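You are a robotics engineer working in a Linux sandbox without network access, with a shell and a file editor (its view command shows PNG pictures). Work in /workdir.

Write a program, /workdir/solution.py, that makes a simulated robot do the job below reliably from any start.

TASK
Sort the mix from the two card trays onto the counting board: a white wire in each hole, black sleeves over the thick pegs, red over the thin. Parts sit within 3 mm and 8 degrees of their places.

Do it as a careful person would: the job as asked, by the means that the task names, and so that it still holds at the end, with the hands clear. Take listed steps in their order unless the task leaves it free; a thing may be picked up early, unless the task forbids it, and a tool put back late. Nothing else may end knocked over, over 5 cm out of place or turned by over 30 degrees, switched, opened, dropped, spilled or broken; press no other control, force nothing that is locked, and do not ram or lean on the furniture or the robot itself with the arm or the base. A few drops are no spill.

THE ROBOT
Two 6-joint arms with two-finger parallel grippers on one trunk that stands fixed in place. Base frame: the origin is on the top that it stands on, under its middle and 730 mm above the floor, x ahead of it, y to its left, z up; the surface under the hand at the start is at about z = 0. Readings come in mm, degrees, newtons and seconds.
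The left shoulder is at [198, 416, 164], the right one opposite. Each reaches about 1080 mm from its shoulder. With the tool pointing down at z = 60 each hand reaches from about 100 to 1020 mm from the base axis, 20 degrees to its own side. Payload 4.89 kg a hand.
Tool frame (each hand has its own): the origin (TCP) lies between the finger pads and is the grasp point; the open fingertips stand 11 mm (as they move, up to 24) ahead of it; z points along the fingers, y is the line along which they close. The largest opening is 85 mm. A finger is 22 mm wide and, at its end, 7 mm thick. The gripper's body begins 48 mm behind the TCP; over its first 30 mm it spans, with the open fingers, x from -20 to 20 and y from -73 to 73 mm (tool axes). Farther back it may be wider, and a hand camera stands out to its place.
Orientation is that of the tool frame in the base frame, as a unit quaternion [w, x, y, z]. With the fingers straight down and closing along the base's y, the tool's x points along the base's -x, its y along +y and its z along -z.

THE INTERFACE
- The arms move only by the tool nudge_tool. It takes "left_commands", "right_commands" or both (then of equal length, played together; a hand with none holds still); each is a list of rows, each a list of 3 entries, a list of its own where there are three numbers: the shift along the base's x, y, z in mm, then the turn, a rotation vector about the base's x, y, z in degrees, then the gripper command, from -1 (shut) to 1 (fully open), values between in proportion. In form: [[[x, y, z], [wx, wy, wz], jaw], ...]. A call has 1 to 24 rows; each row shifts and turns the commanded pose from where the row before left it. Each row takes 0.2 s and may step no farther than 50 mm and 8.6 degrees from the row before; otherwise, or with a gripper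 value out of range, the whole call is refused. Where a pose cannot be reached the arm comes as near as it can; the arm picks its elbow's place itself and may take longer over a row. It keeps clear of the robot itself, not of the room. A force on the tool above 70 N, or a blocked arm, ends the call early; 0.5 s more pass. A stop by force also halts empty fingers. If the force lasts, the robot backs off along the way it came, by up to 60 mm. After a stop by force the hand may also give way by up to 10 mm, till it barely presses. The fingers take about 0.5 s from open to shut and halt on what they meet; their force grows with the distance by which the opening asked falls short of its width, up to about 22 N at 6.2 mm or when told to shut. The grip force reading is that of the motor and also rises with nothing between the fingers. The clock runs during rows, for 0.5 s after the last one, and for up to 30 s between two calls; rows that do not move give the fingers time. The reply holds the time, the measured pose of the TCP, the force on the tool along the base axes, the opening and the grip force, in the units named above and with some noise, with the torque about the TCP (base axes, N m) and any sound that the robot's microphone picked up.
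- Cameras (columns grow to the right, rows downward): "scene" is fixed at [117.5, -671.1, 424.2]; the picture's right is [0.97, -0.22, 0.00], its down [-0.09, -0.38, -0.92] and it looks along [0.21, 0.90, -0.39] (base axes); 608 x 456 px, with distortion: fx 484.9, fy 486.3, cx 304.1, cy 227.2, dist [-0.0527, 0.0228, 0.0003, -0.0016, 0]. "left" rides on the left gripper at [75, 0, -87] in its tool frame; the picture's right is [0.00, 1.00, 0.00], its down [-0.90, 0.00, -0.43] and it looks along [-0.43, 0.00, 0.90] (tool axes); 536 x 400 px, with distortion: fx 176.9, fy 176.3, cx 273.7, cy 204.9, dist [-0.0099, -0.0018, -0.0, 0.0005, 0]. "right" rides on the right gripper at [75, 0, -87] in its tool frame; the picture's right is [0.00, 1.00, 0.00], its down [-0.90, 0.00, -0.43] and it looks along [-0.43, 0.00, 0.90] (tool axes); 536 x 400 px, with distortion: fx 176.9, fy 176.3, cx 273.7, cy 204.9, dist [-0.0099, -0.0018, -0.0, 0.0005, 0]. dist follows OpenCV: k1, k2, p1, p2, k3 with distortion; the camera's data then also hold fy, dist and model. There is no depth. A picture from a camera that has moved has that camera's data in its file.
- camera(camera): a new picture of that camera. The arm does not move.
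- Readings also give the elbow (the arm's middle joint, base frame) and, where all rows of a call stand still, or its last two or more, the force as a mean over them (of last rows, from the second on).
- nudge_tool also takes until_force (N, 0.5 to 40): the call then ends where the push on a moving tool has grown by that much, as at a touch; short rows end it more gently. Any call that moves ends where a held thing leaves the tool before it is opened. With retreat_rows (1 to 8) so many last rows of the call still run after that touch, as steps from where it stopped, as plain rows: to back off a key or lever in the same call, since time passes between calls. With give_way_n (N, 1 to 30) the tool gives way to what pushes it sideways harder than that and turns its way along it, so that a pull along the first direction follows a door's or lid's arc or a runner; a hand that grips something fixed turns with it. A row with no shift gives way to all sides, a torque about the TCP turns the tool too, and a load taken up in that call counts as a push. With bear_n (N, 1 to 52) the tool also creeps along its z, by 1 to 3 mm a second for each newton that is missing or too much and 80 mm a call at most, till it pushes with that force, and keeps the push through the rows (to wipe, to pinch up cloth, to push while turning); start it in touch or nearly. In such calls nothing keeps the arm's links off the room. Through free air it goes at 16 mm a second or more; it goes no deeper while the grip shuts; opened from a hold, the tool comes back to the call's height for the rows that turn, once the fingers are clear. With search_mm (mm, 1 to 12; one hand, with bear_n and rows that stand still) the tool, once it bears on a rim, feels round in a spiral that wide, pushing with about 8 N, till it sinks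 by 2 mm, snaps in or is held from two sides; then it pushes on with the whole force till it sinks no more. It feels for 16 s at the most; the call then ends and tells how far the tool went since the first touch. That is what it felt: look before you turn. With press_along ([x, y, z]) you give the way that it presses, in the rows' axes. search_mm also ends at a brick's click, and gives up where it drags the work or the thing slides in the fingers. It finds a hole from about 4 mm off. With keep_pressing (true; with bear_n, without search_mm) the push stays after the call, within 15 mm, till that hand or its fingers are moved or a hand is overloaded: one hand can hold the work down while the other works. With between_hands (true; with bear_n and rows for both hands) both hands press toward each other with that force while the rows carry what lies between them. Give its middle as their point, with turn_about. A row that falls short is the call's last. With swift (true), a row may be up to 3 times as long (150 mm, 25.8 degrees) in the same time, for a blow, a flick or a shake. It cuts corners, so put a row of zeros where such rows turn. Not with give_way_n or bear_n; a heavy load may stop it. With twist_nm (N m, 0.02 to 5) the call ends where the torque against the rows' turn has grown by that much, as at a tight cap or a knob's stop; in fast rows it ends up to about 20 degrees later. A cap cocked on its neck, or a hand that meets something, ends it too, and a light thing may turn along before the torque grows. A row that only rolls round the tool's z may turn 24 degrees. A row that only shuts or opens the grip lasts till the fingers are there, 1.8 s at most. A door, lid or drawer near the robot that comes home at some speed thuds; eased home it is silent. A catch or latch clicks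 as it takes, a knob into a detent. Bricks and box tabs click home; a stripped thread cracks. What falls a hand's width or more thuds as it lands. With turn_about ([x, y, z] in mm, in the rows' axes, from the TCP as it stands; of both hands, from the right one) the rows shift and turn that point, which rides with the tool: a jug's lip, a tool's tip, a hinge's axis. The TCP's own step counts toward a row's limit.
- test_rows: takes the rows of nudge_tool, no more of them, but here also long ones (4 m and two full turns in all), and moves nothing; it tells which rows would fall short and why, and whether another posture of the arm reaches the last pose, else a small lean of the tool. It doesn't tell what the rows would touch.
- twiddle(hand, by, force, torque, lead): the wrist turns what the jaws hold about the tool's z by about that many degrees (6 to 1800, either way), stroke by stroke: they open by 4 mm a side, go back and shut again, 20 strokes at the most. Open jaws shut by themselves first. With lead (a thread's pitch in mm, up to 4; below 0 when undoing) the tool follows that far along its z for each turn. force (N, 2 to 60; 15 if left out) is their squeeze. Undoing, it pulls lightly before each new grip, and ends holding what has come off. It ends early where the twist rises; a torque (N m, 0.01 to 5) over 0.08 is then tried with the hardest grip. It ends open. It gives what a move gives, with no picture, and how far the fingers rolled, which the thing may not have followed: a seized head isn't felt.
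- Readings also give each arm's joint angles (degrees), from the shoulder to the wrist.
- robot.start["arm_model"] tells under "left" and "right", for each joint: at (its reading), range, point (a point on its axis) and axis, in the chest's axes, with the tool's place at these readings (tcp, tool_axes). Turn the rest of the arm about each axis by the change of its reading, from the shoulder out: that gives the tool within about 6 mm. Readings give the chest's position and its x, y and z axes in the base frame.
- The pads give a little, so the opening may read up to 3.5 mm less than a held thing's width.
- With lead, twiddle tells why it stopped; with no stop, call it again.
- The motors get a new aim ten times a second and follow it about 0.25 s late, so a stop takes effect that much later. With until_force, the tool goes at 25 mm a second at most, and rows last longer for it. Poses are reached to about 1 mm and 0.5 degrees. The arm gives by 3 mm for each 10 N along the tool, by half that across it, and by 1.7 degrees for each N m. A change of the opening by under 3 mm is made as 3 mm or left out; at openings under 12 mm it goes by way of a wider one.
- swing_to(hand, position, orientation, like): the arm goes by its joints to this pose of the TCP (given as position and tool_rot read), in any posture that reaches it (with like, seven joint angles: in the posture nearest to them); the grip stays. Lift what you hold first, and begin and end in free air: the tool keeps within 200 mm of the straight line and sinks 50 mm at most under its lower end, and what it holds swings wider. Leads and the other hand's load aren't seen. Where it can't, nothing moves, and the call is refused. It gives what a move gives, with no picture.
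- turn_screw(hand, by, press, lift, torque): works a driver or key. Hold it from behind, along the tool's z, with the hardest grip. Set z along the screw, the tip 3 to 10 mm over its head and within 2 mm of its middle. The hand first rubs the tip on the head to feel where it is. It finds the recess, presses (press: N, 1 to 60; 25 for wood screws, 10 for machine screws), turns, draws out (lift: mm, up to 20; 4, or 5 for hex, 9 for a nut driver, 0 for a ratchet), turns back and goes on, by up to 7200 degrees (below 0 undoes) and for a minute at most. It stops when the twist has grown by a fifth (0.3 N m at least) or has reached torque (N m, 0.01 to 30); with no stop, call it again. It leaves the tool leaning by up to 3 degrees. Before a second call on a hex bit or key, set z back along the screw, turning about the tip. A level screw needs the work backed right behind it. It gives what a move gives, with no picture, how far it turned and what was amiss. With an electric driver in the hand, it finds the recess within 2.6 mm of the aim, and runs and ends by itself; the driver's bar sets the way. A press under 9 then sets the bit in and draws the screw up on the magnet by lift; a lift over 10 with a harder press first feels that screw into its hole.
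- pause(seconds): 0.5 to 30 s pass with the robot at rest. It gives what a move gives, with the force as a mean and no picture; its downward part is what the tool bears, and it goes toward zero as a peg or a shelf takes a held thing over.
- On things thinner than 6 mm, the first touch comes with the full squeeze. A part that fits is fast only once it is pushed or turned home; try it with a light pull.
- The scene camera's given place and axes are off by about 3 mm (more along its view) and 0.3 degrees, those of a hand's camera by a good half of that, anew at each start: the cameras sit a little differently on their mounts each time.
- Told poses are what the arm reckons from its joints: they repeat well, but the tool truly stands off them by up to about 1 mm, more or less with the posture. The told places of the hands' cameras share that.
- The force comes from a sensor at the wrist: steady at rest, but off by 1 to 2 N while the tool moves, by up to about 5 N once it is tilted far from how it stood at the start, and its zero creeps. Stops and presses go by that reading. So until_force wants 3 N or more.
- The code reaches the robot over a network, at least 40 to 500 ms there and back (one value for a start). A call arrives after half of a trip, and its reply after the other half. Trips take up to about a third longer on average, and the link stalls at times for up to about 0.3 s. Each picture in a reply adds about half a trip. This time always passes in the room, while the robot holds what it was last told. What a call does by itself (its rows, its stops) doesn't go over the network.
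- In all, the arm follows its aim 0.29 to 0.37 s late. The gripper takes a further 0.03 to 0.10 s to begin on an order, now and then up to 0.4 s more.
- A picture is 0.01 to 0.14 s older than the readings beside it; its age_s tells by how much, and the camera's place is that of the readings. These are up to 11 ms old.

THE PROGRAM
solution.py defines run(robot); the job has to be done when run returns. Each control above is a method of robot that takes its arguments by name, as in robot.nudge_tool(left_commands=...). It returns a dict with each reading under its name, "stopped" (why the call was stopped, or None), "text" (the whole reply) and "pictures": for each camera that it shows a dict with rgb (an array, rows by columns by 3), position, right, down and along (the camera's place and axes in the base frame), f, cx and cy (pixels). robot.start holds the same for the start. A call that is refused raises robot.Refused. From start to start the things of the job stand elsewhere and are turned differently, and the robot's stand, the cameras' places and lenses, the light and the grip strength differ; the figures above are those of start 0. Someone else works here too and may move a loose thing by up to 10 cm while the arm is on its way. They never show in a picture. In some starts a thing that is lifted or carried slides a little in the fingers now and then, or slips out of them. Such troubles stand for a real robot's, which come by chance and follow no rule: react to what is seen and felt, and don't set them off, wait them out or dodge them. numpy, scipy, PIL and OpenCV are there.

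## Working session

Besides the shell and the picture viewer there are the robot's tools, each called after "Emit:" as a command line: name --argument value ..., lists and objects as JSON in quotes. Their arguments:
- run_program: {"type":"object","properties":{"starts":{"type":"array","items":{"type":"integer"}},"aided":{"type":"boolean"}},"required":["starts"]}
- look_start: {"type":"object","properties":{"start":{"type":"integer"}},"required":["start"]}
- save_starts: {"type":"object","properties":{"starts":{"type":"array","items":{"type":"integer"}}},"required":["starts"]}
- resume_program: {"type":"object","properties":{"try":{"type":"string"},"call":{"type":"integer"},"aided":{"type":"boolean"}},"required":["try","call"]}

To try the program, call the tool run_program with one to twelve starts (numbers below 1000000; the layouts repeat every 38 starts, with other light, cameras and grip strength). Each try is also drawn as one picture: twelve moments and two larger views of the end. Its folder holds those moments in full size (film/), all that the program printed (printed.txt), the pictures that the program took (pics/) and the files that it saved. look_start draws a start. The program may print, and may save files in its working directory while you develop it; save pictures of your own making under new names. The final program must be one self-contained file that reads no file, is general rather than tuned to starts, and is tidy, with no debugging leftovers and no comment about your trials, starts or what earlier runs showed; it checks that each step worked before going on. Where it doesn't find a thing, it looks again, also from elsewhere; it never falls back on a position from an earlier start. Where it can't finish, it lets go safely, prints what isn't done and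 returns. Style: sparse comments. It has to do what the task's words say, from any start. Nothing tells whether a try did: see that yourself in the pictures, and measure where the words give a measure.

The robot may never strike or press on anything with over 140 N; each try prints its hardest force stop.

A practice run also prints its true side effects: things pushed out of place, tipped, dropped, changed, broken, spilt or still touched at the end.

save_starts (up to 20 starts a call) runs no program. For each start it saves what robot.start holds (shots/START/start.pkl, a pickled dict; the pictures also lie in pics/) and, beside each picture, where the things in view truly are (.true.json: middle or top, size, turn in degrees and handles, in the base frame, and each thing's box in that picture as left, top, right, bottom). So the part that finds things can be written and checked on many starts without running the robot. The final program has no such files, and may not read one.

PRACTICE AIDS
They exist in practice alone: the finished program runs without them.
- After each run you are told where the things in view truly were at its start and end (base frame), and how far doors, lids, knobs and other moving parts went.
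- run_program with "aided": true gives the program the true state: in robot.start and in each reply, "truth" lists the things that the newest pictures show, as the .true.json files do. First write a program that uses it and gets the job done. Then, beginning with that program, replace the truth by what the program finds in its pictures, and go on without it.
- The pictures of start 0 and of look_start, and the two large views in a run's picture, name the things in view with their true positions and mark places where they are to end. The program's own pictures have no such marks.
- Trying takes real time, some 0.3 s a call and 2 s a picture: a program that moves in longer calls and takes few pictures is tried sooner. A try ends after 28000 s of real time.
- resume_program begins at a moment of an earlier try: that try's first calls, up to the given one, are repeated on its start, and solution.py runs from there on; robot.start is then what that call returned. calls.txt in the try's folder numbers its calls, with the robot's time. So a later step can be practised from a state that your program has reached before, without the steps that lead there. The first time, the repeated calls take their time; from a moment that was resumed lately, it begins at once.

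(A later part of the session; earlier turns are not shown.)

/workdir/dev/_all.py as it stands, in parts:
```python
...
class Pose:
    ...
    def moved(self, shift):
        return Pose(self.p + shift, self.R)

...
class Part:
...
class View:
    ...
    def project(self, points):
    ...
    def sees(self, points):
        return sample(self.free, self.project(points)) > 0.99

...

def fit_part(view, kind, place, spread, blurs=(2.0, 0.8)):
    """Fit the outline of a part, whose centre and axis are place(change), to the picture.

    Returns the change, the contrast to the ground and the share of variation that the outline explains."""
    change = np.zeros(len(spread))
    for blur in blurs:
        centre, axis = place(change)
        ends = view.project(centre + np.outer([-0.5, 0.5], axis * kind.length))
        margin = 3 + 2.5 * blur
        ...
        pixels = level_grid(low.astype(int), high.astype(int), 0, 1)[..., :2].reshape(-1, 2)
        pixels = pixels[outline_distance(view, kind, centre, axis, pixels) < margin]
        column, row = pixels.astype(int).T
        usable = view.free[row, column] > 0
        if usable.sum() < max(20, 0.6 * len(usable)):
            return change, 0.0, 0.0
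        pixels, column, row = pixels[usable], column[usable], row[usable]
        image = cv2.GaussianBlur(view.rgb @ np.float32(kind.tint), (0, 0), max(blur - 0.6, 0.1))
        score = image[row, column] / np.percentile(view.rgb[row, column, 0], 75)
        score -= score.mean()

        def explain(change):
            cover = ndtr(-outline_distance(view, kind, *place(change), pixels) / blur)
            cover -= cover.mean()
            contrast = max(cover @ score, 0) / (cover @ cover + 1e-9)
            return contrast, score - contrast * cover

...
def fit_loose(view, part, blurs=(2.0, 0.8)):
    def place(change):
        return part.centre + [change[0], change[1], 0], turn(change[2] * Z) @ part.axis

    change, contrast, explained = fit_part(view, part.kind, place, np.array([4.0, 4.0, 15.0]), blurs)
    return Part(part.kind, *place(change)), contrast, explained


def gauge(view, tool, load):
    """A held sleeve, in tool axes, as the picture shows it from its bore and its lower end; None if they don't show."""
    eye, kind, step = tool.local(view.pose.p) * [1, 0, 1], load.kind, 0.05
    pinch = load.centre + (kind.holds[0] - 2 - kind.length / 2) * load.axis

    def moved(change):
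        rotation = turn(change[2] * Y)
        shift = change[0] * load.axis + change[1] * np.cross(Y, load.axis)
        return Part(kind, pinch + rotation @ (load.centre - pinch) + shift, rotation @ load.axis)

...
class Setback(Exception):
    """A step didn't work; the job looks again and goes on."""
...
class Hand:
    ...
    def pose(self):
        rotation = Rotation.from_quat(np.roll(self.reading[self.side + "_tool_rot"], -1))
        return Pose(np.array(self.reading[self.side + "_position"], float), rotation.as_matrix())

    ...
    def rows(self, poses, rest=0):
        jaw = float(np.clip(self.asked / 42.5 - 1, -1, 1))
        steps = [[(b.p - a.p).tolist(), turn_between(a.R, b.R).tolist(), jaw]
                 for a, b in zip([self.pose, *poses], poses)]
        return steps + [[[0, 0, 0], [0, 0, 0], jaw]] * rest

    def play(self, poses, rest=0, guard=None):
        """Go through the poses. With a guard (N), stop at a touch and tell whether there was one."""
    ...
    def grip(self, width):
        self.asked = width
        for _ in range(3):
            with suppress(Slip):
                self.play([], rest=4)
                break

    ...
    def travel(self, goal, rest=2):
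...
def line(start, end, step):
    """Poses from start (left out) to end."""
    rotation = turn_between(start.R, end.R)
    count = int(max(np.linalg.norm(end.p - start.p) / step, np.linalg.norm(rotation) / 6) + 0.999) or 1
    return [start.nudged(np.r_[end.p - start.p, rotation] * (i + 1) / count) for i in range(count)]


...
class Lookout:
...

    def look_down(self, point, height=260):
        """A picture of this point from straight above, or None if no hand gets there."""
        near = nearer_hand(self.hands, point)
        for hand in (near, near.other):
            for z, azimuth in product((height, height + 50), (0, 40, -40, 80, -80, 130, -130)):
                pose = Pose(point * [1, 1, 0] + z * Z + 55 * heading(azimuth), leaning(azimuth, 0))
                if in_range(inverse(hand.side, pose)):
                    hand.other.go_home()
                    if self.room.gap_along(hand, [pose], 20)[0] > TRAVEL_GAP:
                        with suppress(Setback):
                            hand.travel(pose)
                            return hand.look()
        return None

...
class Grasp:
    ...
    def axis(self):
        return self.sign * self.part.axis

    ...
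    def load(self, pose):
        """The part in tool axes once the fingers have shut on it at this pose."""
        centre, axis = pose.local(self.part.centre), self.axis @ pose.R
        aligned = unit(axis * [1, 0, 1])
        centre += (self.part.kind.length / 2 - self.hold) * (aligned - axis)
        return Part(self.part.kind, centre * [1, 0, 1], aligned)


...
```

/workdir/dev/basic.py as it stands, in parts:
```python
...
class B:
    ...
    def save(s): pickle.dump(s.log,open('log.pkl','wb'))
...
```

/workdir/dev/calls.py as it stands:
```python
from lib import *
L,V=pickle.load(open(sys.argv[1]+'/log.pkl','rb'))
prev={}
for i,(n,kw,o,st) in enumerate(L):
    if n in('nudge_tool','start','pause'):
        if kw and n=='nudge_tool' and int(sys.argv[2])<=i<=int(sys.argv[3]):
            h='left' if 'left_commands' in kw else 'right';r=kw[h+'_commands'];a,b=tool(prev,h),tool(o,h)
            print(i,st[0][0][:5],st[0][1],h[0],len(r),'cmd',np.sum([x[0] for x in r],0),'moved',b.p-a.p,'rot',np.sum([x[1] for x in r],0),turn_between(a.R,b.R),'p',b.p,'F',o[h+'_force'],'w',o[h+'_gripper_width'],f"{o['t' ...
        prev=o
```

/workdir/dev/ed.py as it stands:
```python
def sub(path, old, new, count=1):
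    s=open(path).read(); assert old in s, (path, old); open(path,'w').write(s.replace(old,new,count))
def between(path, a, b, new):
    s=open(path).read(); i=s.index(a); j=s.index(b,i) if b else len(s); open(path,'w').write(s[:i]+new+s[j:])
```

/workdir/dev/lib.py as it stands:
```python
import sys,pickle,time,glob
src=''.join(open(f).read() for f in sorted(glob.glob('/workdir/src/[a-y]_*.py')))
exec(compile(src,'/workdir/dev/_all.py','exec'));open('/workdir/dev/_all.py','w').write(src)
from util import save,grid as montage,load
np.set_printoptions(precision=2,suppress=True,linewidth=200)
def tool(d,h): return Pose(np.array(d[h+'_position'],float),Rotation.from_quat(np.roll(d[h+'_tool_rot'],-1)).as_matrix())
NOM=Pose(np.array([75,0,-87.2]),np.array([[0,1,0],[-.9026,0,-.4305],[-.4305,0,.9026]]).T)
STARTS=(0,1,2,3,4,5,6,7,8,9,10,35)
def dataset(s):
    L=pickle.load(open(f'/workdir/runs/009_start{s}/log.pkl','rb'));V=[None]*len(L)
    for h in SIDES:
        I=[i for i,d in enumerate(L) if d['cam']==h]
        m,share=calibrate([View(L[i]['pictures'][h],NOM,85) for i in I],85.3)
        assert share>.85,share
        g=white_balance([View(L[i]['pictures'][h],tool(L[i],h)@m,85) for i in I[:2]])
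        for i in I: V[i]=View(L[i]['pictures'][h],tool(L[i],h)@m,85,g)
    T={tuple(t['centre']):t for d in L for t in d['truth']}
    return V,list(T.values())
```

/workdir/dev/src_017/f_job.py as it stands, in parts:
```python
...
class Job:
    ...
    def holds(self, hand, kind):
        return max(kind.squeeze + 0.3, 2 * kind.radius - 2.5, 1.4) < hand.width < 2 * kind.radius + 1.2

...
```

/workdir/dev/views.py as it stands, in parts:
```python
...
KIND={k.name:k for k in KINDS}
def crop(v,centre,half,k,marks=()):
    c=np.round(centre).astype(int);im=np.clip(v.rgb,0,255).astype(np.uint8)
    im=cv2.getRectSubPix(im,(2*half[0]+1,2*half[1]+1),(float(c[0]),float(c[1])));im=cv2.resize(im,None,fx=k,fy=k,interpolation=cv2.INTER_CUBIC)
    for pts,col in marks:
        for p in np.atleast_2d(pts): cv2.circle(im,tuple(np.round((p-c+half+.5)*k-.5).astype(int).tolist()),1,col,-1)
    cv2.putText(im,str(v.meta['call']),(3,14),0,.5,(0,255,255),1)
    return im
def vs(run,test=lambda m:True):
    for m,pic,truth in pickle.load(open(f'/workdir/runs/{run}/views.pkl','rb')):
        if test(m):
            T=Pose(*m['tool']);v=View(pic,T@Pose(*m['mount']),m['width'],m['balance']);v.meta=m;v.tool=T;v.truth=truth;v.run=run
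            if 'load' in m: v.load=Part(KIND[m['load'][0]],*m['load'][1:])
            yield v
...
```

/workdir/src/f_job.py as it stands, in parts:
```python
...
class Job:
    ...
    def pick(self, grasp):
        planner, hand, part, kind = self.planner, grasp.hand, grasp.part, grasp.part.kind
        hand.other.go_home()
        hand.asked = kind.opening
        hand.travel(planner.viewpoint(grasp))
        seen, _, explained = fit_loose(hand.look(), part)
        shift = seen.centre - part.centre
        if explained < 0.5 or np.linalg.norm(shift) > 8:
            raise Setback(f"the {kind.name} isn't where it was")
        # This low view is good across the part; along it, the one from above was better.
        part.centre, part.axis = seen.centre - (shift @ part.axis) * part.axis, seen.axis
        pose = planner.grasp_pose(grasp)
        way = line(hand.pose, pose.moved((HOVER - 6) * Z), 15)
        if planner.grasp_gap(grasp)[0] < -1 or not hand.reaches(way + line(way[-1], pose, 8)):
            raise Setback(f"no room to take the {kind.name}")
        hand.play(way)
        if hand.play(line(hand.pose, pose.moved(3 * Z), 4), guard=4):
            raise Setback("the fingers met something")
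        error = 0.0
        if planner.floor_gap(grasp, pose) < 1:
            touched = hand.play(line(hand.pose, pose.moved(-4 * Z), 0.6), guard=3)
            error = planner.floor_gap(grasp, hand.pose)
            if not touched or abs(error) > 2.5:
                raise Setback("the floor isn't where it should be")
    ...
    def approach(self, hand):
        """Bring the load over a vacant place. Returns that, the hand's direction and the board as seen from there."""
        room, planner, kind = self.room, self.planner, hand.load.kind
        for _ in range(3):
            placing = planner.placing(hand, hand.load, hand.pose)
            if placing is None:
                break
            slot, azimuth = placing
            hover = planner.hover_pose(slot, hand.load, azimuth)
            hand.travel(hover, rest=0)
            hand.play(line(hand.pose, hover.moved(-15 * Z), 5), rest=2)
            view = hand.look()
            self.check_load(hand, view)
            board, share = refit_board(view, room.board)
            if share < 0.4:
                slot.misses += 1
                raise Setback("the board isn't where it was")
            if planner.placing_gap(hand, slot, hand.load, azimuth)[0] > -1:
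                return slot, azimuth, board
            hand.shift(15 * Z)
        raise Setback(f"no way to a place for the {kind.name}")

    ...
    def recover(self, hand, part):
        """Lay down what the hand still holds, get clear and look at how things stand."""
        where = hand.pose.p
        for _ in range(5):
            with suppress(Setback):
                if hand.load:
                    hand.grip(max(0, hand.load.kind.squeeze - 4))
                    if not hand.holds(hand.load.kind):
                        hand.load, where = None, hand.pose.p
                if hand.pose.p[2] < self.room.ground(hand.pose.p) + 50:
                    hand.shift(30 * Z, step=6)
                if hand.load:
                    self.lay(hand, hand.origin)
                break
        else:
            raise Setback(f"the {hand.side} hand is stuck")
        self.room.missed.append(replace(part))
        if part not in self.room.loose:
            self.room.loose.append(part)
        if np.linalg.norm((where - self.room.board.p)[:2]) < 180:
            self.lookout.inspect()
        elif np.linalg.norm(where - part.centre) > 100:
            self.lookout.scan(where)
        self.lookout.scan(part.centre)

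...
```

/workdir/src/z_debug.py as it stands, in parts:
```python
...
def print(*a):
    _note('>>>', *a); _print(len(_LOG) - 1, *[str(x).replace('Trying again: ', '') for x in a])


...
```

View /workdir/v/a.png

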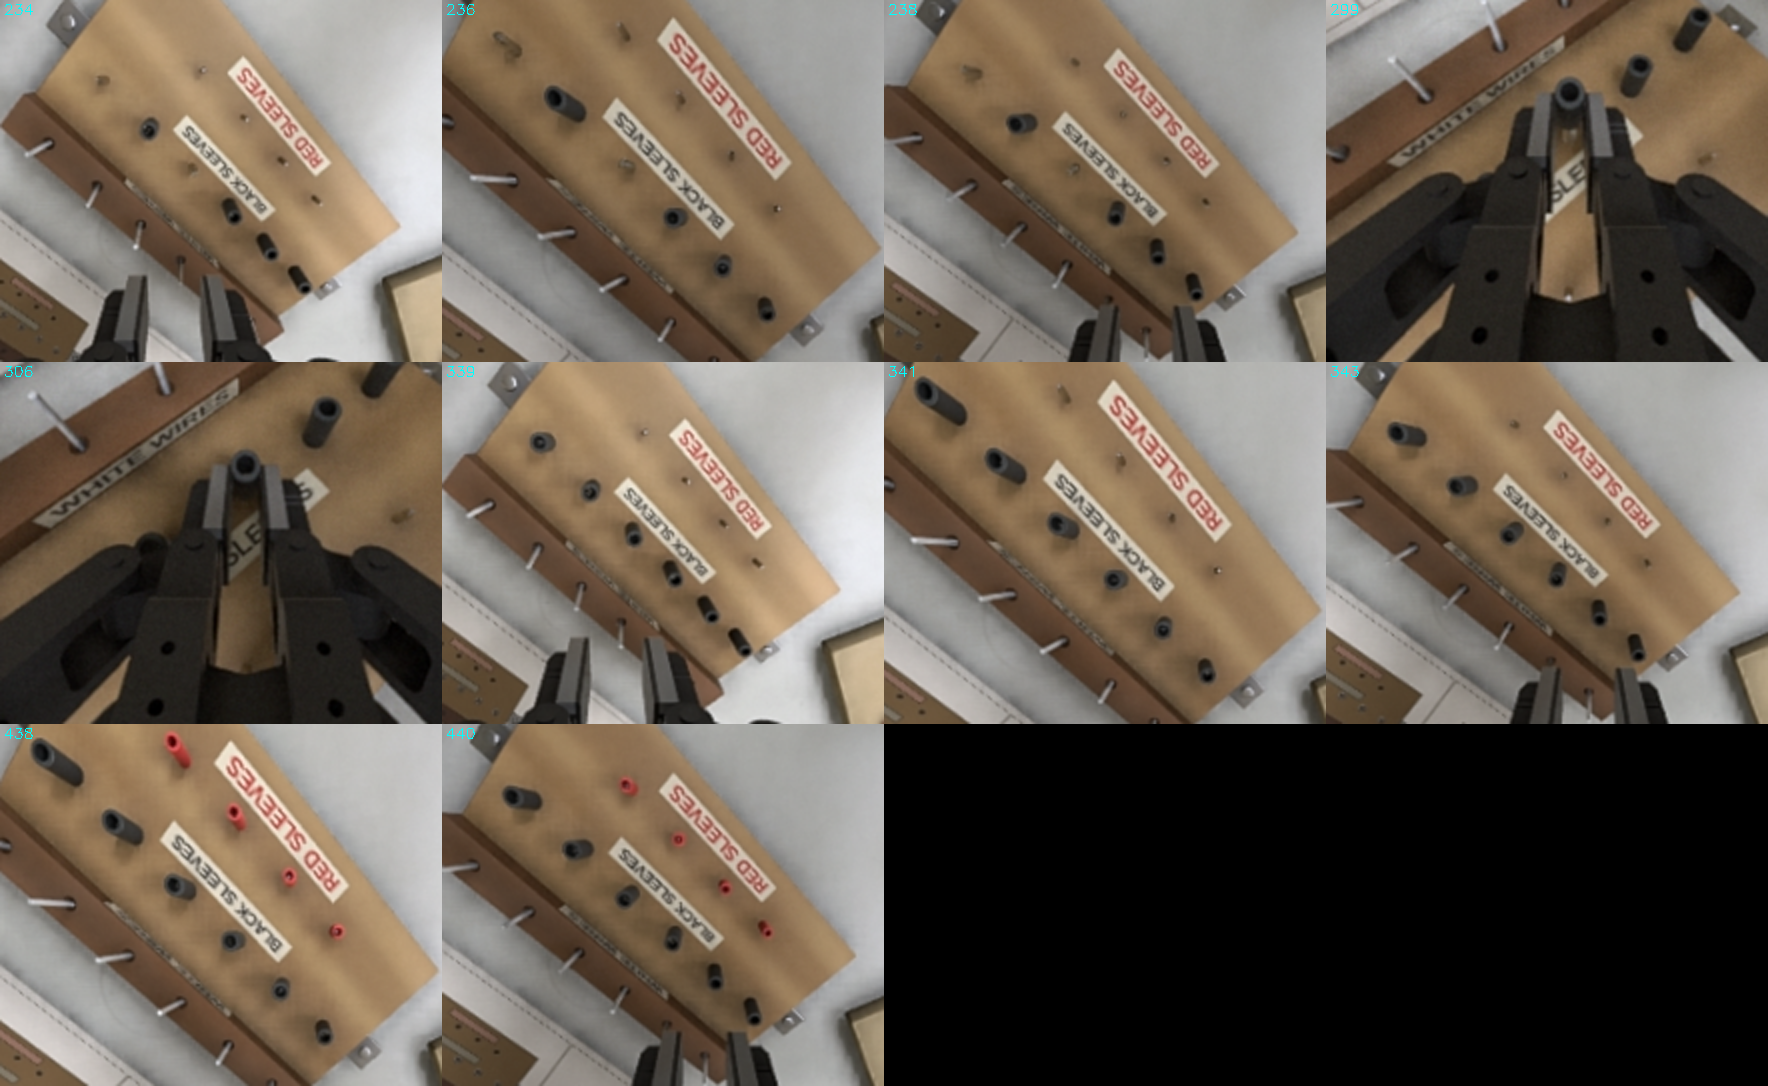

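```bash
cd /workdir/dev; grep -h GREMLIN ../runs/025*/notes.txt | grep black; python3 - <<'E'
import pickle,glob,re
for f in sorted(glob.glob('/workdir/runs/02[3-7]*/log.pkl')):
    L,V=pickle.load(open(f,'rb'))
    for i,(n,kw,r,st) in enumerate(L):
        if n=='nudge_tool' and r['stopped'] and 'left the tool' in r['stopped']:
            (k,rows),=[(k,v) for k,v in kw.items() if k.endswith('commands')];s=k[:-9]
            p=next(x[2] for x in L[i-1::-1] if x[0]=='nudge_tool');q=next(x[2] for x in L[i+1:] if x[0]=='nudge_tool')
            g=lambda r:f"{r[s+'_gripper_width']}/{r[s+'_grip_force']}"
            print(f[14:-8],i,st[0][0],len(rows),round((rows[0][2]+1)*42.5,1),r['stopped'][:20],g(p),g(r),g(q))
E
```

```text
[135 300s] GREMLIN black sleeve [349.4, 22.5, 154.9] the held thing left the tool
[240 553s] GREMLIN black sleeve [362.4, 172.8, 87.9] None
[116 235s] GREMLIN black sleeve [407.4, 589.9, 128.5] the held thing left the tool
[133 269s] GREMLIN black sleeve [372.6, 396.5, 76.5] the held thing left the tool
[143 308s] GREMLIN black sleeve [393.6, -16.3, 79.6] the held thing left the tool
[162 348s] GREMLIN black sleeve [377.5, 119.2, 157.6] the held thing left the tool
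[267 564s] GREMLIN black sleeve [364.8, 342.4, 107.4] the held thing left the tool
[310 654s] GREMLIN black sleeve [363.1, 339.7, 76.0] the held thing left the tool
[95 193s] GREMLIN black sleeve [492.3, 290.3, 146.8] the held thing left the tool
[231 443s] GREMLIN black sleeve [408.8, -66.0, 90.4] the held thing left the tool
[105 266s] GREMLIN black sleeve [414.3, 187.5, 117.5] the held thing left the tool
[197 473s] GREMLIN black sleeve [377.5, 157.4, 88.0] None
025_start15 53 approach 18 0.0 the held thing left  2.4/23.2 0.0/23.1 0.0/23.6
025_start15 73 approach 24 0.0 the held thing left  2.4/23.2 0.0/23.7 0.0/23.0
025_start15 135 approach 20 10.0 the held thing left  10.8/1.7 9.2/0.1 6.5/0.0
025_start15 249 insert 4 10.0 stopped in row 4 (le 10.0/3.1 10.0/3.0 11.6/16.2
025_start15 481 approach 24 0.0 the held thing left  7.3/28.5 0.0/23.7 0.0/23.3
025_start22 37 approach 24 0.0 the held thing left  2.4/33.9 0.0/31.8 0.0/32.6
025_start22 72 approach 24 0.0 the held thing left  2.4/33.9 0.0/31.9 0.0/32.3
025_start22 116 approach 18 10.0 the held thing left  10.4/2.9 10.0/0.0 6.4/0.0
025_start22 133 approach 24 10.0 the held thing left  10.4/2.4 10.4/0.1 5.2/0.1
025_start23 36 approach 24 0.0 the held thing left  2.4/32.7 0.0/30.8 0.0/31.6
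025_start23 143 approach 23 10.0 the held thing left  10.8/2.2 10.4/0.1 5.2/0.1
025_start23 162 approach 19 10.0 the held thing left  10.4/2.3 10.4/0.0 6.0/0.1
025_start23 556 approach 19 0.0 the held thing left  7.6/39.1 0.0/28.8 0.0/28.9
025_start24 36 approach 24 0.0 the held thing left  2.5/37.5 0.0/34.4 0.0/34.9
025_start24 50 approach 24 0.0 the held thing left  2.5/37.2 0.0/34.1 0.0/34.6
025_start24 267 approach 17 10.0 the held thing left  10.4/2.5 10.1/0.1 6.1/0.1
025_start24 310 approach 24 10.0 the held thing left  10.1/3.2 10.1/0.1 6.5/0.1
025_start24 441 approach 24 0.0 the held thing left  7.6/43.0 0.0/32.1 0.0/32.4
025_start24 464 approach 21 0.0 the held thing left  7.6/43.3 0.0/32.4 0.0/32.0
025_start25 38 approach 24 0.0 the held thing left  2.4/20.1 0.0/20.7 0.0/21.0
025_start25 56 approach 21 0.0 the held thing left  2.4/20.3 0.0/20.5 0.0/20.9
025_start25 95 approach 24 10.0 the held thing left  10.8/1.5 9.2/0.1 6.0/0.1
025_start25 231 approach 24 10.0 the held thing left  10.8/1.6 9.6/0.1 4.8/0.1
025_start25 246 pick 4 10.0 stopped in row 4 (ri 19.9/0.1 10.8/1.6 10.8/0.9
025_start25 306 pick 4 10.0 stopped in row 4 (le 19.9/0.0 10.8/1.2 10.8/1.2
025_start25 332 approach 19 0.0 the held thing left  7.6/26.0 0.0/20.8 0.0/21.3
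025_start26 36 approach 24 0.0 the held thing left  2.5/28.6 0.0/28.0 0.0/28.6
025_start26 51 approach 24 0.0 the held thing left  2.5/29.5 0.0/28.4 0.0/27.7
025_start26 105 approach 22 10.0 the held thing left  10.9/2.0 9.2/0.2 5.3/0.1
025_start26 286 approach 21 0.0 the held thing left  7.6/34.8 0.0/25.6 0.0/25.1
026_start11430 236 pick 4 10.0 stopped in row 4 (ri 20.5/0.0 10.8/0.6 11.3/0.7
026_start272 309 pick 4 10.0 stopped in row 4 (ri 20.5/0.0 10.8/0.9 10.8/1.1
026_start342034 158 pick 4 10.0 stopped in row 4 (ri 19.9/0.0 11.2/1.1 10.8/1.3
026_start342034 232 pick 4 10.0 stopped in row 4 (le 19.9/0.1 13.3/0.1 9.4/6.6
026_start342034 253 pick 4 10.0 stopped in row 4 (le 20.3/0.0 11.2/0.9 11.2/0.5
026_start342034 351 pick 4 10.0 stopped in row 4 (le 19.9/0.1 11.2/1.0 10.8/1.4
026_start76032 207 pick 4 10.0 stopped in row 4 (ri 20.4/0.0 10.5/3.0 10.5/2.3
027_start8015 229 approach 20 10.0 stopped in row 20 (r 10.3/1.8 10.3/1.7 4.9/0.2
027_start8015 334 approach 22 10.0 stopped in row 22 (r 10.3/2.9 9.9/1.8 6.5/0.1
```

```bash
cd /workdir/dev; python3 calls.py ../runs/027_start5324 160 166 | cut -c1-220;  python3 calls.py ../runs/027_start5324 175 189 | cut -c1-220; cat > m.py <<'E'
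from views import *
ims=[]
for v in vs('027_start5324',lambda m:m['fn']=='pick' and m['call']<200):
    p=Part(KIND[v.meta['part'][0]],*v.meta['part'][1:])
    s,c,e=fit_loose(v,p);print(v.meta['call'],s.centre-p.centre,c,e)
    ims.append(crop(v,v.project(p.centre),(70,70),3,[(v.project(np.array([p.tip,2*p.centre-p.tip])),(255,0,0)),(v.project(np.array([s.tip,2*s.centre-s.tip])),(0,0,255))]))
save('a',montage([ims[i] for i in (0,1,6,7,8,9)],3))
E
python3 m.py
```

```text
160 pick 1381 r 8 cmd [ -23.24   -4.27 -196.7 ] moved [ -22.8   -4.4 -196.4] rot [ 0.42 24.65 -2.97] [ 0.61 24.5  -2.88] p [ 342.5 -225.4   63.4] F [-0.9, 0.3, -0.8] w 10.8 8.2s 
163 pick 1392 r 3 cmd [-31.71   1.69  -6.3 ] moved [-32.2   2.2  -6.5] rot [-0.12  0.16 -0.28] [-0.   -0.14  0.  ] p [ 310.3 -223.2   56.9] F [-0.9, 0.2, -1.0] w 10.8 2.1s 
164 pick 1393 r 6 cmd [  0.49  -0.51 -22.8 ] moved [  1.  -1. -23.] rot [-0.12  0.29 -0.28] [-0.59  0.37 -0.57] p [ 311.3 -224.2   33.9] F [-1.6, 0.1, -0.7] w 10.8 2.2s 
165 pick 1397 r 12 cmd [-0.51  0.49 -6.8 ] moved [ 0.2 -0.3 -0.8] rot [ 0.47 -0.08  0.29] [ 0.11 -0.   -0.02] p [ 311.5 -224.5   33.1] F [-1.0, 0.4, -0.1] w 10.8 1.6s stopped in row 5 (right hand): the force on the tool 
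166 recov 1508 r 5 cmd [ 0.  0. 30.] moved [-0.4  0.  29.9] rot [0. 0. 0.] [0.14 0.25 0.08] p [ 311.1 -224.5   63. ] F [-1.4, 0.5, -1.5] w 10.8 1.9s 
175 pick 1381 r 8 cmd [ -25.14  -11.37 -197.3 ] moved [ -24.9  -12.5 -196.7] rot [  2.31  24.56 -10.03] [  2.69  24.38 -10.02] p [ 340.9 -232.9   63.7] F [-1.3, 0.5, -0.7] w 10.8 8.0s 
178 pick 1392 r 3 cmd [-31.06   6.59  -6.6 ] moved [-31.3   6.5  -6.9] rot [-0.25  0.21  0.08] [-0.47  0.04 -0.01] p [ 309.6 -226.4   56.8] F [-1.2, 0.3, -1.0] w 10.8 2.2s 
179 pick 1393 r 6 cmd [  0.24   0.09 -22.7 ] moved [ -0.5   0.5 -22.3] rot [0.22 0.17 0.09] [0.48 0.07 0.02] p [ 309.1 -225.9   34.5] F [-1.4, 0.0, -0.5] w 10.8 2.1s 
180 pick 1397 r 13 cmd [ 0.74 -0.41 -7.4 ] moved [ 0.8 -0.7 -1.6] rot [-0.26  0.1   0.07] [0. 0. 0.] p [ 309.9 -226.6   32.9] F [-1.4, 0.3, -0.3] w 10.8 1.9s stopped in row 6 (right hand): the force on the tool changed
181 pick 1401 r 1 cmd [0. 0. 0.] moved [0.  0.  0.1] rot [0. 0. 0.] [0. 0. 0.] p [ 309.9 -226.6   33. ] F [-1.4, 0.4, -0.5] w 10.8 1.1s 
182 pick 1404 r 4 cmd [0 0 0] moved [ 0.   0.1 -0.1] rot [0 0 0] [-0.57  0.16  0.01] p [ 309.9 -226.5   32.9] F [-1.2, 0.3, -1.0] w 2.9 2.0s 
183 pick 1408 r 5 cmd [ 0.  0. 40.] moved [ 0.   0.2 40.2] rot [0. 0. 0.] [-0.01 -0.11 -0.  ] p [ 309.9 -226.3   73.1] F [-1.3, 0.6, -1.6] w 2.9 1.9s 
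184 lay 1411 r 4 cmd [17.06 62.52 -2.  ] moved [16.9 62.9 -2.4] rot [  0.42  -0.04 -18.9 ] [  0.84  -0.02 -18.78] p [ 326.8 -163.4   70.7] F [-1.4, 0.1, -1.1] w 2.9 1.8s 
185 lay 1412 r 8 cmd [  0.16  -0.38 -31.6 ] moved [  0.    0.1 -30.9] rot [-0.5   0.1  -0.12] [-0.62  0.39  0.05] p [ 326.8 -163.3   39.8] F [-1.1, 0.5, -0.6] w 2.9 2.5s 
186 lay 1413 r 9 cmd [ 0.16 -0.48 -8.7 ] moved [-0.6 -0.8 -7.5] rot [ 0.12 -0.29 -0.17] [-0.09 -0.46  0.11] p [ 326.2 -164.1   32.3] F [-1.2, 0.7, -0.3] w 2.9 2.7s stopped in row 9 (right hand): the force on the tool cha
187 lay 1414 r 4 cmd [0 0 0] moved [0. 0. 0.] rot [0 0 0] [0. 0. 0.] p [ 326.2 -164.1   32.3] F [-1.3, 0.6, -0.5] w 10.8 1.9s 
188 lay 1415 r 4 cmd [ 0.  0. 32.] moved [ 0.2 -0.4 31.6] rot [0. 0. 0.] [ 0.08 -0.14 -0.03] p [ 326.4 -164.5   63.9] F [-1.5, 0.6, -1.3] w 10.8 1.8s 
189 look_ 1118 r 9 cmd [ 57.36   5.64 196.1 ] moved [ 57.9   6.  196.4] rot [ -6.13 -24.32  27.97] [ -6.   -23.94  27.62] p [ 384.3 -158.5  260.3] F [-0.6, 0.6, -1.3] w 10.8 2.7s 
30 [-9.09 -0.1   0.  ] 0.9008097163608364 0.6688730414374299
35 [-3.27  0.49  0.  ] 1.323826272487268 0.8468412527941551
56 [-1.36  0.68  0.  ] 0.9834854003212578 0.8076218212464983
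78 [-1.87 -0.63  0.  ] 1.3009620377287714 0.8571421090903495
108 [-1.6 -0.9  0. ] 1.2052997331606965 0.8416770324129992
128 [-2.53 -0.01  0.  ] 1.0225714582936836 0.804152631214534
156 [-12.16  -0.96   0.  ] 0.8222480674505537 0.675584692678067
161 [0.28 0.17 0.  ] 1.1187054375246757 0.9335508027744439
171 [-16.75  -1.43   0.  ] 0.8124025358339821 0.6763998659579846
176 [0.53 0.16 0.  ] 1.0944981346214555 0.9321088210132304
192 [-0.23 -0.09  0.  ] 0.9283931135474738 0.8525306218603995
```

View /workdir/v/a.png

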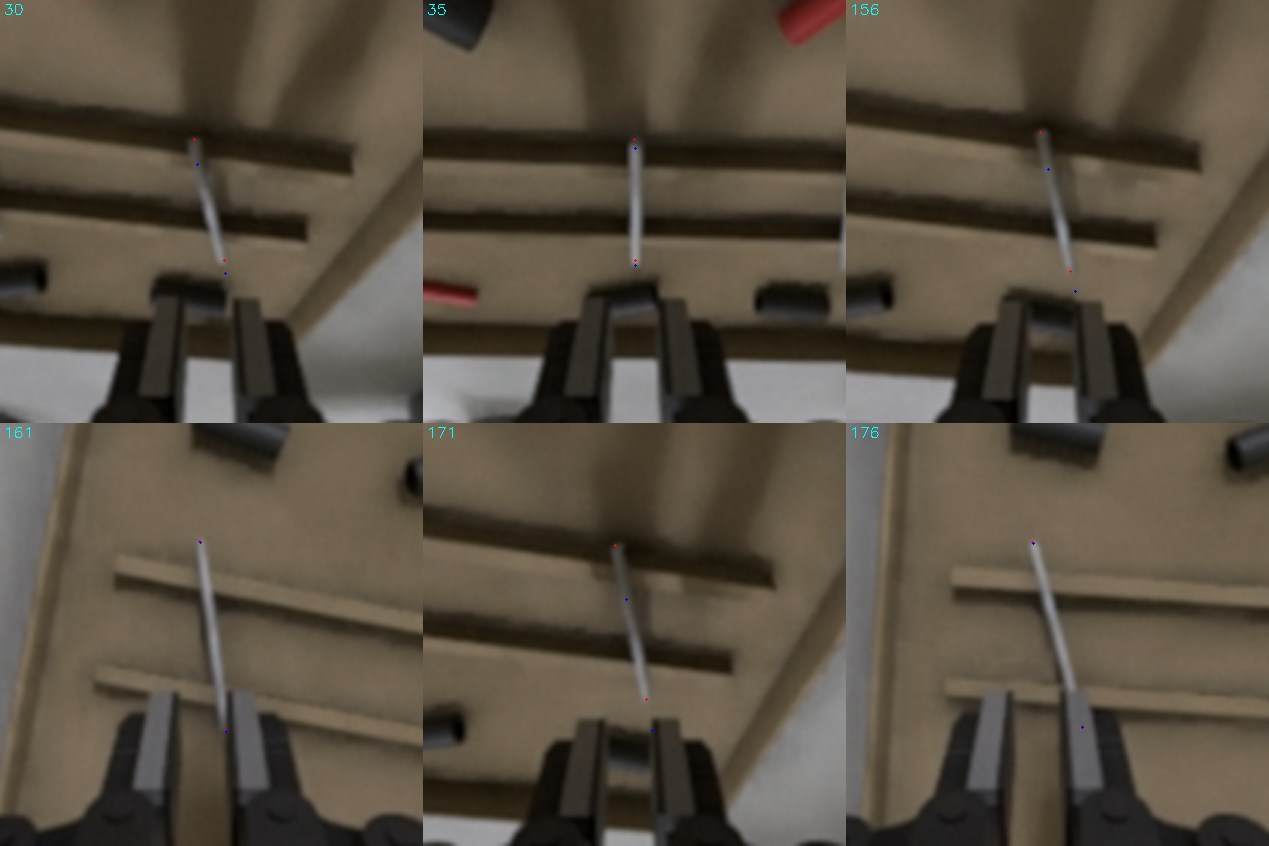

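```bash
cd /workdir/dev; cat > t24.py <<'E'
from views import *
import os,lib
src=open('_all.py').read()
a=src.index('def fit_part');b=src.index('def gauge')
alt=src[a:b].replace("score = image[row, column] / np.percentile(view.rgb[row, column, 0], 75)","light = cv2.GaussianBlur(view.rgb[..., 0], (0, 0), max(blur - 0.6, 0.1))[row, column]\n        score = image[row, column] / ((1-W)*np.percentile(light, 75)+W*light)")
G=dict(vars(lib));exec(alt,G)
R={}
for run in sorted(os.listdir('/workdir/runs')):
    if run[:3] not in ('026','027'): continue
    for v in vs(run,lambda m:m['fn']=='pick' and m['part'][0][0]=='w'):
        p=Part(KIND[v.meta['part'][0]],*v.meta['part'][1:])
        for W in (0,.7,.9):
            G['W']=W;s,c,e=G['fit_loose'](v,p);d=s.centre-p.centre
            R.setdefault(W,[]).append((abs(d@p.axis),abs(d@np.cross(Z,p.axis)),e,np.degrees(np.arccos(min(1,s.axis@p.axis)))))
for W,r in R.items(): print(W,len(r));print(np.percentile(r,[0,5,50,90,98,100],axis=0).T)
E
python3 t24.py
```

```text
0 147
[[ 0.13  0.34  2.23  3.6   7.37 16.81]
 [ 0.01  0.06  0.44  0.94  1.18  1.38]
 [ 0.51  0.66  0.82  0.87  0.92  0.93]
 [ 0.    0.02  0.2   0.54  0.68  0.74]]
0.7 147
[[ 0.01  0.26  1.65  2.82  4.44 12.86]
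 [ 0.01  0.03  0.46  0.95  1.21  1.41]
 [ 0.5   0.61  0.72  0.82  0.89  0.91]
 [ 0.    0.01  0.19  0.53  0.68  0.77]]
0.9 147
[[ 0.    0.23  1.43  2.6   3.68 11.92]
 [ 0.    0.03  0.46  0.94  1.21  1.43]
 [ 0.49  0.55  0.64  0.8   0.87  0.9 ]
 [ 0.    0.02  0.19  0.55  0.67  0.79]]
```

```bash
cd /workdir/src; cat > ../dev/e1.py <<'E'
from ed import *
sub('f_job.py','''        shift = seen.centre - part.centre
        if explained < 0.5 or np.linalg.norm(shift) > 8:
            raise Setback(f"the {kind.name} isn't where it was")
        # This low view is good across the part; along it, the one from above was better.
        part.centre, part.axis = seen.centre - (shift @ part.axis) * part.axis, seen.axis
''','''        # This low view is good across the part; along it, the one from above was better.
        along = (seen.centre - part.centre) @ part.axis
        centre = seen.centre - along * part.axis
        if explained < 0.42 or np.linalg.norm(centre - part.centre) > 8 or abs(along) > kind.length / 3:
            raise Setback(f"the {kind.name} isn't where it was")
        part.centre, part.axis = centre, seen.axis
''')
sub('f_job.py','''            hand.travel(hover, rest=0)
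            hand.play(line(hand.pose, hover.moved(-15 * Z), 5), rest=2)
            view''','''            try:
                hand.travel(hover, rest=0)
                hand.play(line(hand.pose, hover.moved(-15 * Z), 5), rest=2)
            except Slip:
                if hand.holds(kind):
                    continue
                raise
            view''')
sub('f_job.py','''        for _ in range(3):
            placing =''','''        for _ in range(5):
            placing =''')
sub('f_job.py','''                if hand.load:
                    hand.grip(max(0, hand.load.kind.squeeze - 4))
                    if not hand.holds(hand.load.kind):
                        hand.load, where = None, hand.pose.p
''','''                if hand.load and not hand.holds(hand.load.kind):
                    hand.load, where = None, hand.pose.p
''')
E
python3 ../dev/e1.py; cd ../dev; cat drops.py; python3 drops.py 025_start15 025_start22 025_start23 025_start24 025_start25 025_start26 2>&1 | cut -c1-200 | head -60
```

```text
from lib import *
import re
for r in sys.argv[1:]:
    L,V=pickle.load(open(f'/workdir/runs/{r}/log.pkl','rb'));N=open(f'/workdir/runs/{r}/notes.txt').read().split('\n')
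    print('==',r)
    for j,l in enumerate(N):
        m=re.match(r'\[(\d+) .*GREMLIN (\w+) \w+ \[(.*?)\]',l)
        if m:
            c=int(m[1]);p=np.array(m[3].split(','),float)
            T0=[t['centre'] for t in L[c-2][2].get('truth') or []]
            new={}
            for k in range(c+1,min(c+16,len(L))):
                if L[k][0]=='camera':
                    for t in L[k][2].get('truth') or []:
                        if t['name'].startswith(m[2]) and np.linalg.norm((t['centre']-p)[:2])<200 and not any(np.linalg.norm(np.subtract(t['centre'],x))<2 for x in [*T0,*[u['centre'] for u in L[0][2]['truth']]]) and not (t['tilt'] in(0,1,2,3,4,5,175,176,177,178,179,180) and t['centre'][2] in (43,29,26)): new[tuple(t['centre'])]=t['tilt']
            found=[re.sub(r'.*\] \[\d, \d, \d+\] ','',x)for x in N[j+1:j+9] if 'SCAN' in x and '(' in x]
            print(c,m[2],p.round(),'->',new,'| found',found,[x[-16:] for x in N[j+1:j+9] if 'INSPECT' in x])
== 025_start15
53 white [419. 349. 114.] -> {(383.0, 390.0, 1.0): 90} | found [] ['0011110000000000']
73 white [497. 235. 127.] -> {(500.0, 268.0, 1.0): 90} | found [] ['0011110000000000']
135 black [349.  22. 155.] -> {(409.0, 25.0, 6.0): 90} | found [] ['1111110000000000']
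240 black [362. 173.  88.] -> {} | found [] []
454 red [329. 114.  82.] -> {} | found [] ['1111111111110100']
481 red [472. 413. 140.] -> {(433.0, 393.0, 4.0): 90} | found [] []
== 025_start22
37 white [460. 416.  96.] -> {(465.0, 417.0, 1.0): 90} | found [] []
72 white [426. 371.  87.] -> {(442.0, 372.0, 1.0): 90} | found [] ['1111110000000000']
116 black [407. 590. 128.] -> {(387.0, 584.0, 10.0): 90} | found [] []
133 black [373. 396.  76.] -> {(337.0, 378.0, 6.0): 90} | found [] []
527 red [330. 156.  81.] -> {} | found [] ['0111111111000011']
550 red [328. 114.  81.] -> {} | found [] ['0111111111000011']
== 025_start23
36 white [462. 269. 126.] -> {(475.0, 291.0, 1.0): 90} | found [] ['0111110000000000']
55 white [487. 365. 159.] -> {(352.0, 499.0, 13.0): 90} | found [] ['0011010000000000']
143 black [394. -16.  80.] -> {(354.0, 19.0, 6.0): 90} | found [] []
162 black [378. 119. 158.] -> {(391.0, 168.0, 20.0): 90} | found [] ['1111110000000000']
556 red [362. -52.  96.] -> {(377.0, -44.0, 8.0): 90} | found [] []
571 red [330. 159.  82.] -> {(270.0, 119.0, 4.0): 90} | found [] ['1101111101110000']
== 025_start24
36 white [390. 515.  91.] -> {(376.0, 520.0, 5.0): 90} | found [] []
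50 white [330. 486. 101.] -> {(322.0, 489.0, 13.0): 90} | found [] []
267 black [365. 342. 107.] -> {(346.0, 376.0, 6.0): 90} | found [] ['1111110001000000']
310 black [363. 340.  76.] -> {(340.0, 307.0, 20.0): 90} | found [] ['1111110001100000']
441 red [422.  50. 106.] -> {(277.0, 117.0, 4.0): 90} | found [] ['1111111111110100']
464 red [279. 111.  83.] -> {(232.0, 132.0, 4.0): 90} | found [] ['1111111111110100']
== 025_start25
38 white [471. 345. 123.] -> {(459.0, 383.0, 1.0): 90} | found [] ['0111110000000000']
56 white [470. 384.  86.] -> {(471.0, 382.0, 3.0): 94} | found [] []
95 black [492. 290. 147.] -> {(489.0, 284.0, 6.0): 90} | found [] ['1111110000000000']
231 black [409. -66.  90.] -> {} | found [] []
332 red [310. 290. 115.] -> {} | found [] ['1111111111110000']
351 red [385. 644. 148.] -> {} | found [] ['1111111111110000']
== 025_start26
36 white [306. 561. 110.] -> {} | found [] []
51 white [437. 237. 152.] -> {(443.0, 303.0, 35.0): 90} | found [] ['0111110000000000']
105 black [414. 188. 118.] -> {(494.0, 204.0, 6.0): 90} | found [] ['1111110000000000']
197 black [378. 157.  88.] -> {(369.0, -11.0, 10.0): 90} | found [] ['1111110001110000']
286 red [325. 150.  82.] -> {(343.0, 163.0, 18.0): 90} | found [] ['1111111111110000']
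354 red [333. 202.  82.] -> {(287.0, 187.0, 12.0): 180} | found [] ['1111111111111000']
```

```bash
cd /workdir/dev; cat > t25.py <<'E'
from views import *
import os
D=[]
for run in sorted(os.listdir('/workdir/runs')):
    if run[:3]!='025': continue
    for v in vs(run,lambda m:m['fn']=='look_down'):
        for t in v.truth or []:
            c=np.array(t['centre'],float)
            if t['name'].startswith('white') and c[2]<2.5 and v.sees(c[None])[0] and np.linalg.norm((c-v.pose.p)[:2])<170:
                D.append((v,t))
print(len(D),D[0][1])
ims=[];seen={}
for v,t in D:
    k=(v.run,tuple(t['centre']));seen[k]=seen.get(k,0)+1
    if seen[k] in (1,3,6):
        im=crop(v,v.project(np.array(t['centre'],float)),(32,32),4);cv2.putText(im,f"{v.run[-2:]} h{v.pose.p[2]:.0f}",(100,14),0,.5,(255,0,0),1);ims.append(im)
print(seen)
save('a',montage(ims[:21],7))
E
python3 t25.py
```

```text
130 {'name': 'white wire offcut', 'centre': [383.0, 390.0, 1.0], 'size': [2.0, 2.0, 58.0], 'yaw': 101.0, 'tilt': 90, 'foot_top_z': [0.0, 3.0]}
{('025_start15', (383.0, 390.0, 1.0)): 42, ('025_start15', (500.0, 268.0, 1.0)): 30, ('025_start22', (465.0, 417.0, 1.0)): 4, ('025_start22', (442.0, 372.0, 1.0)): 4, ('025_start23', (475.0, 291.0, 1.0)): 45, ('025_start25', (459.0, 383.0, 1.0)): 5}
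```

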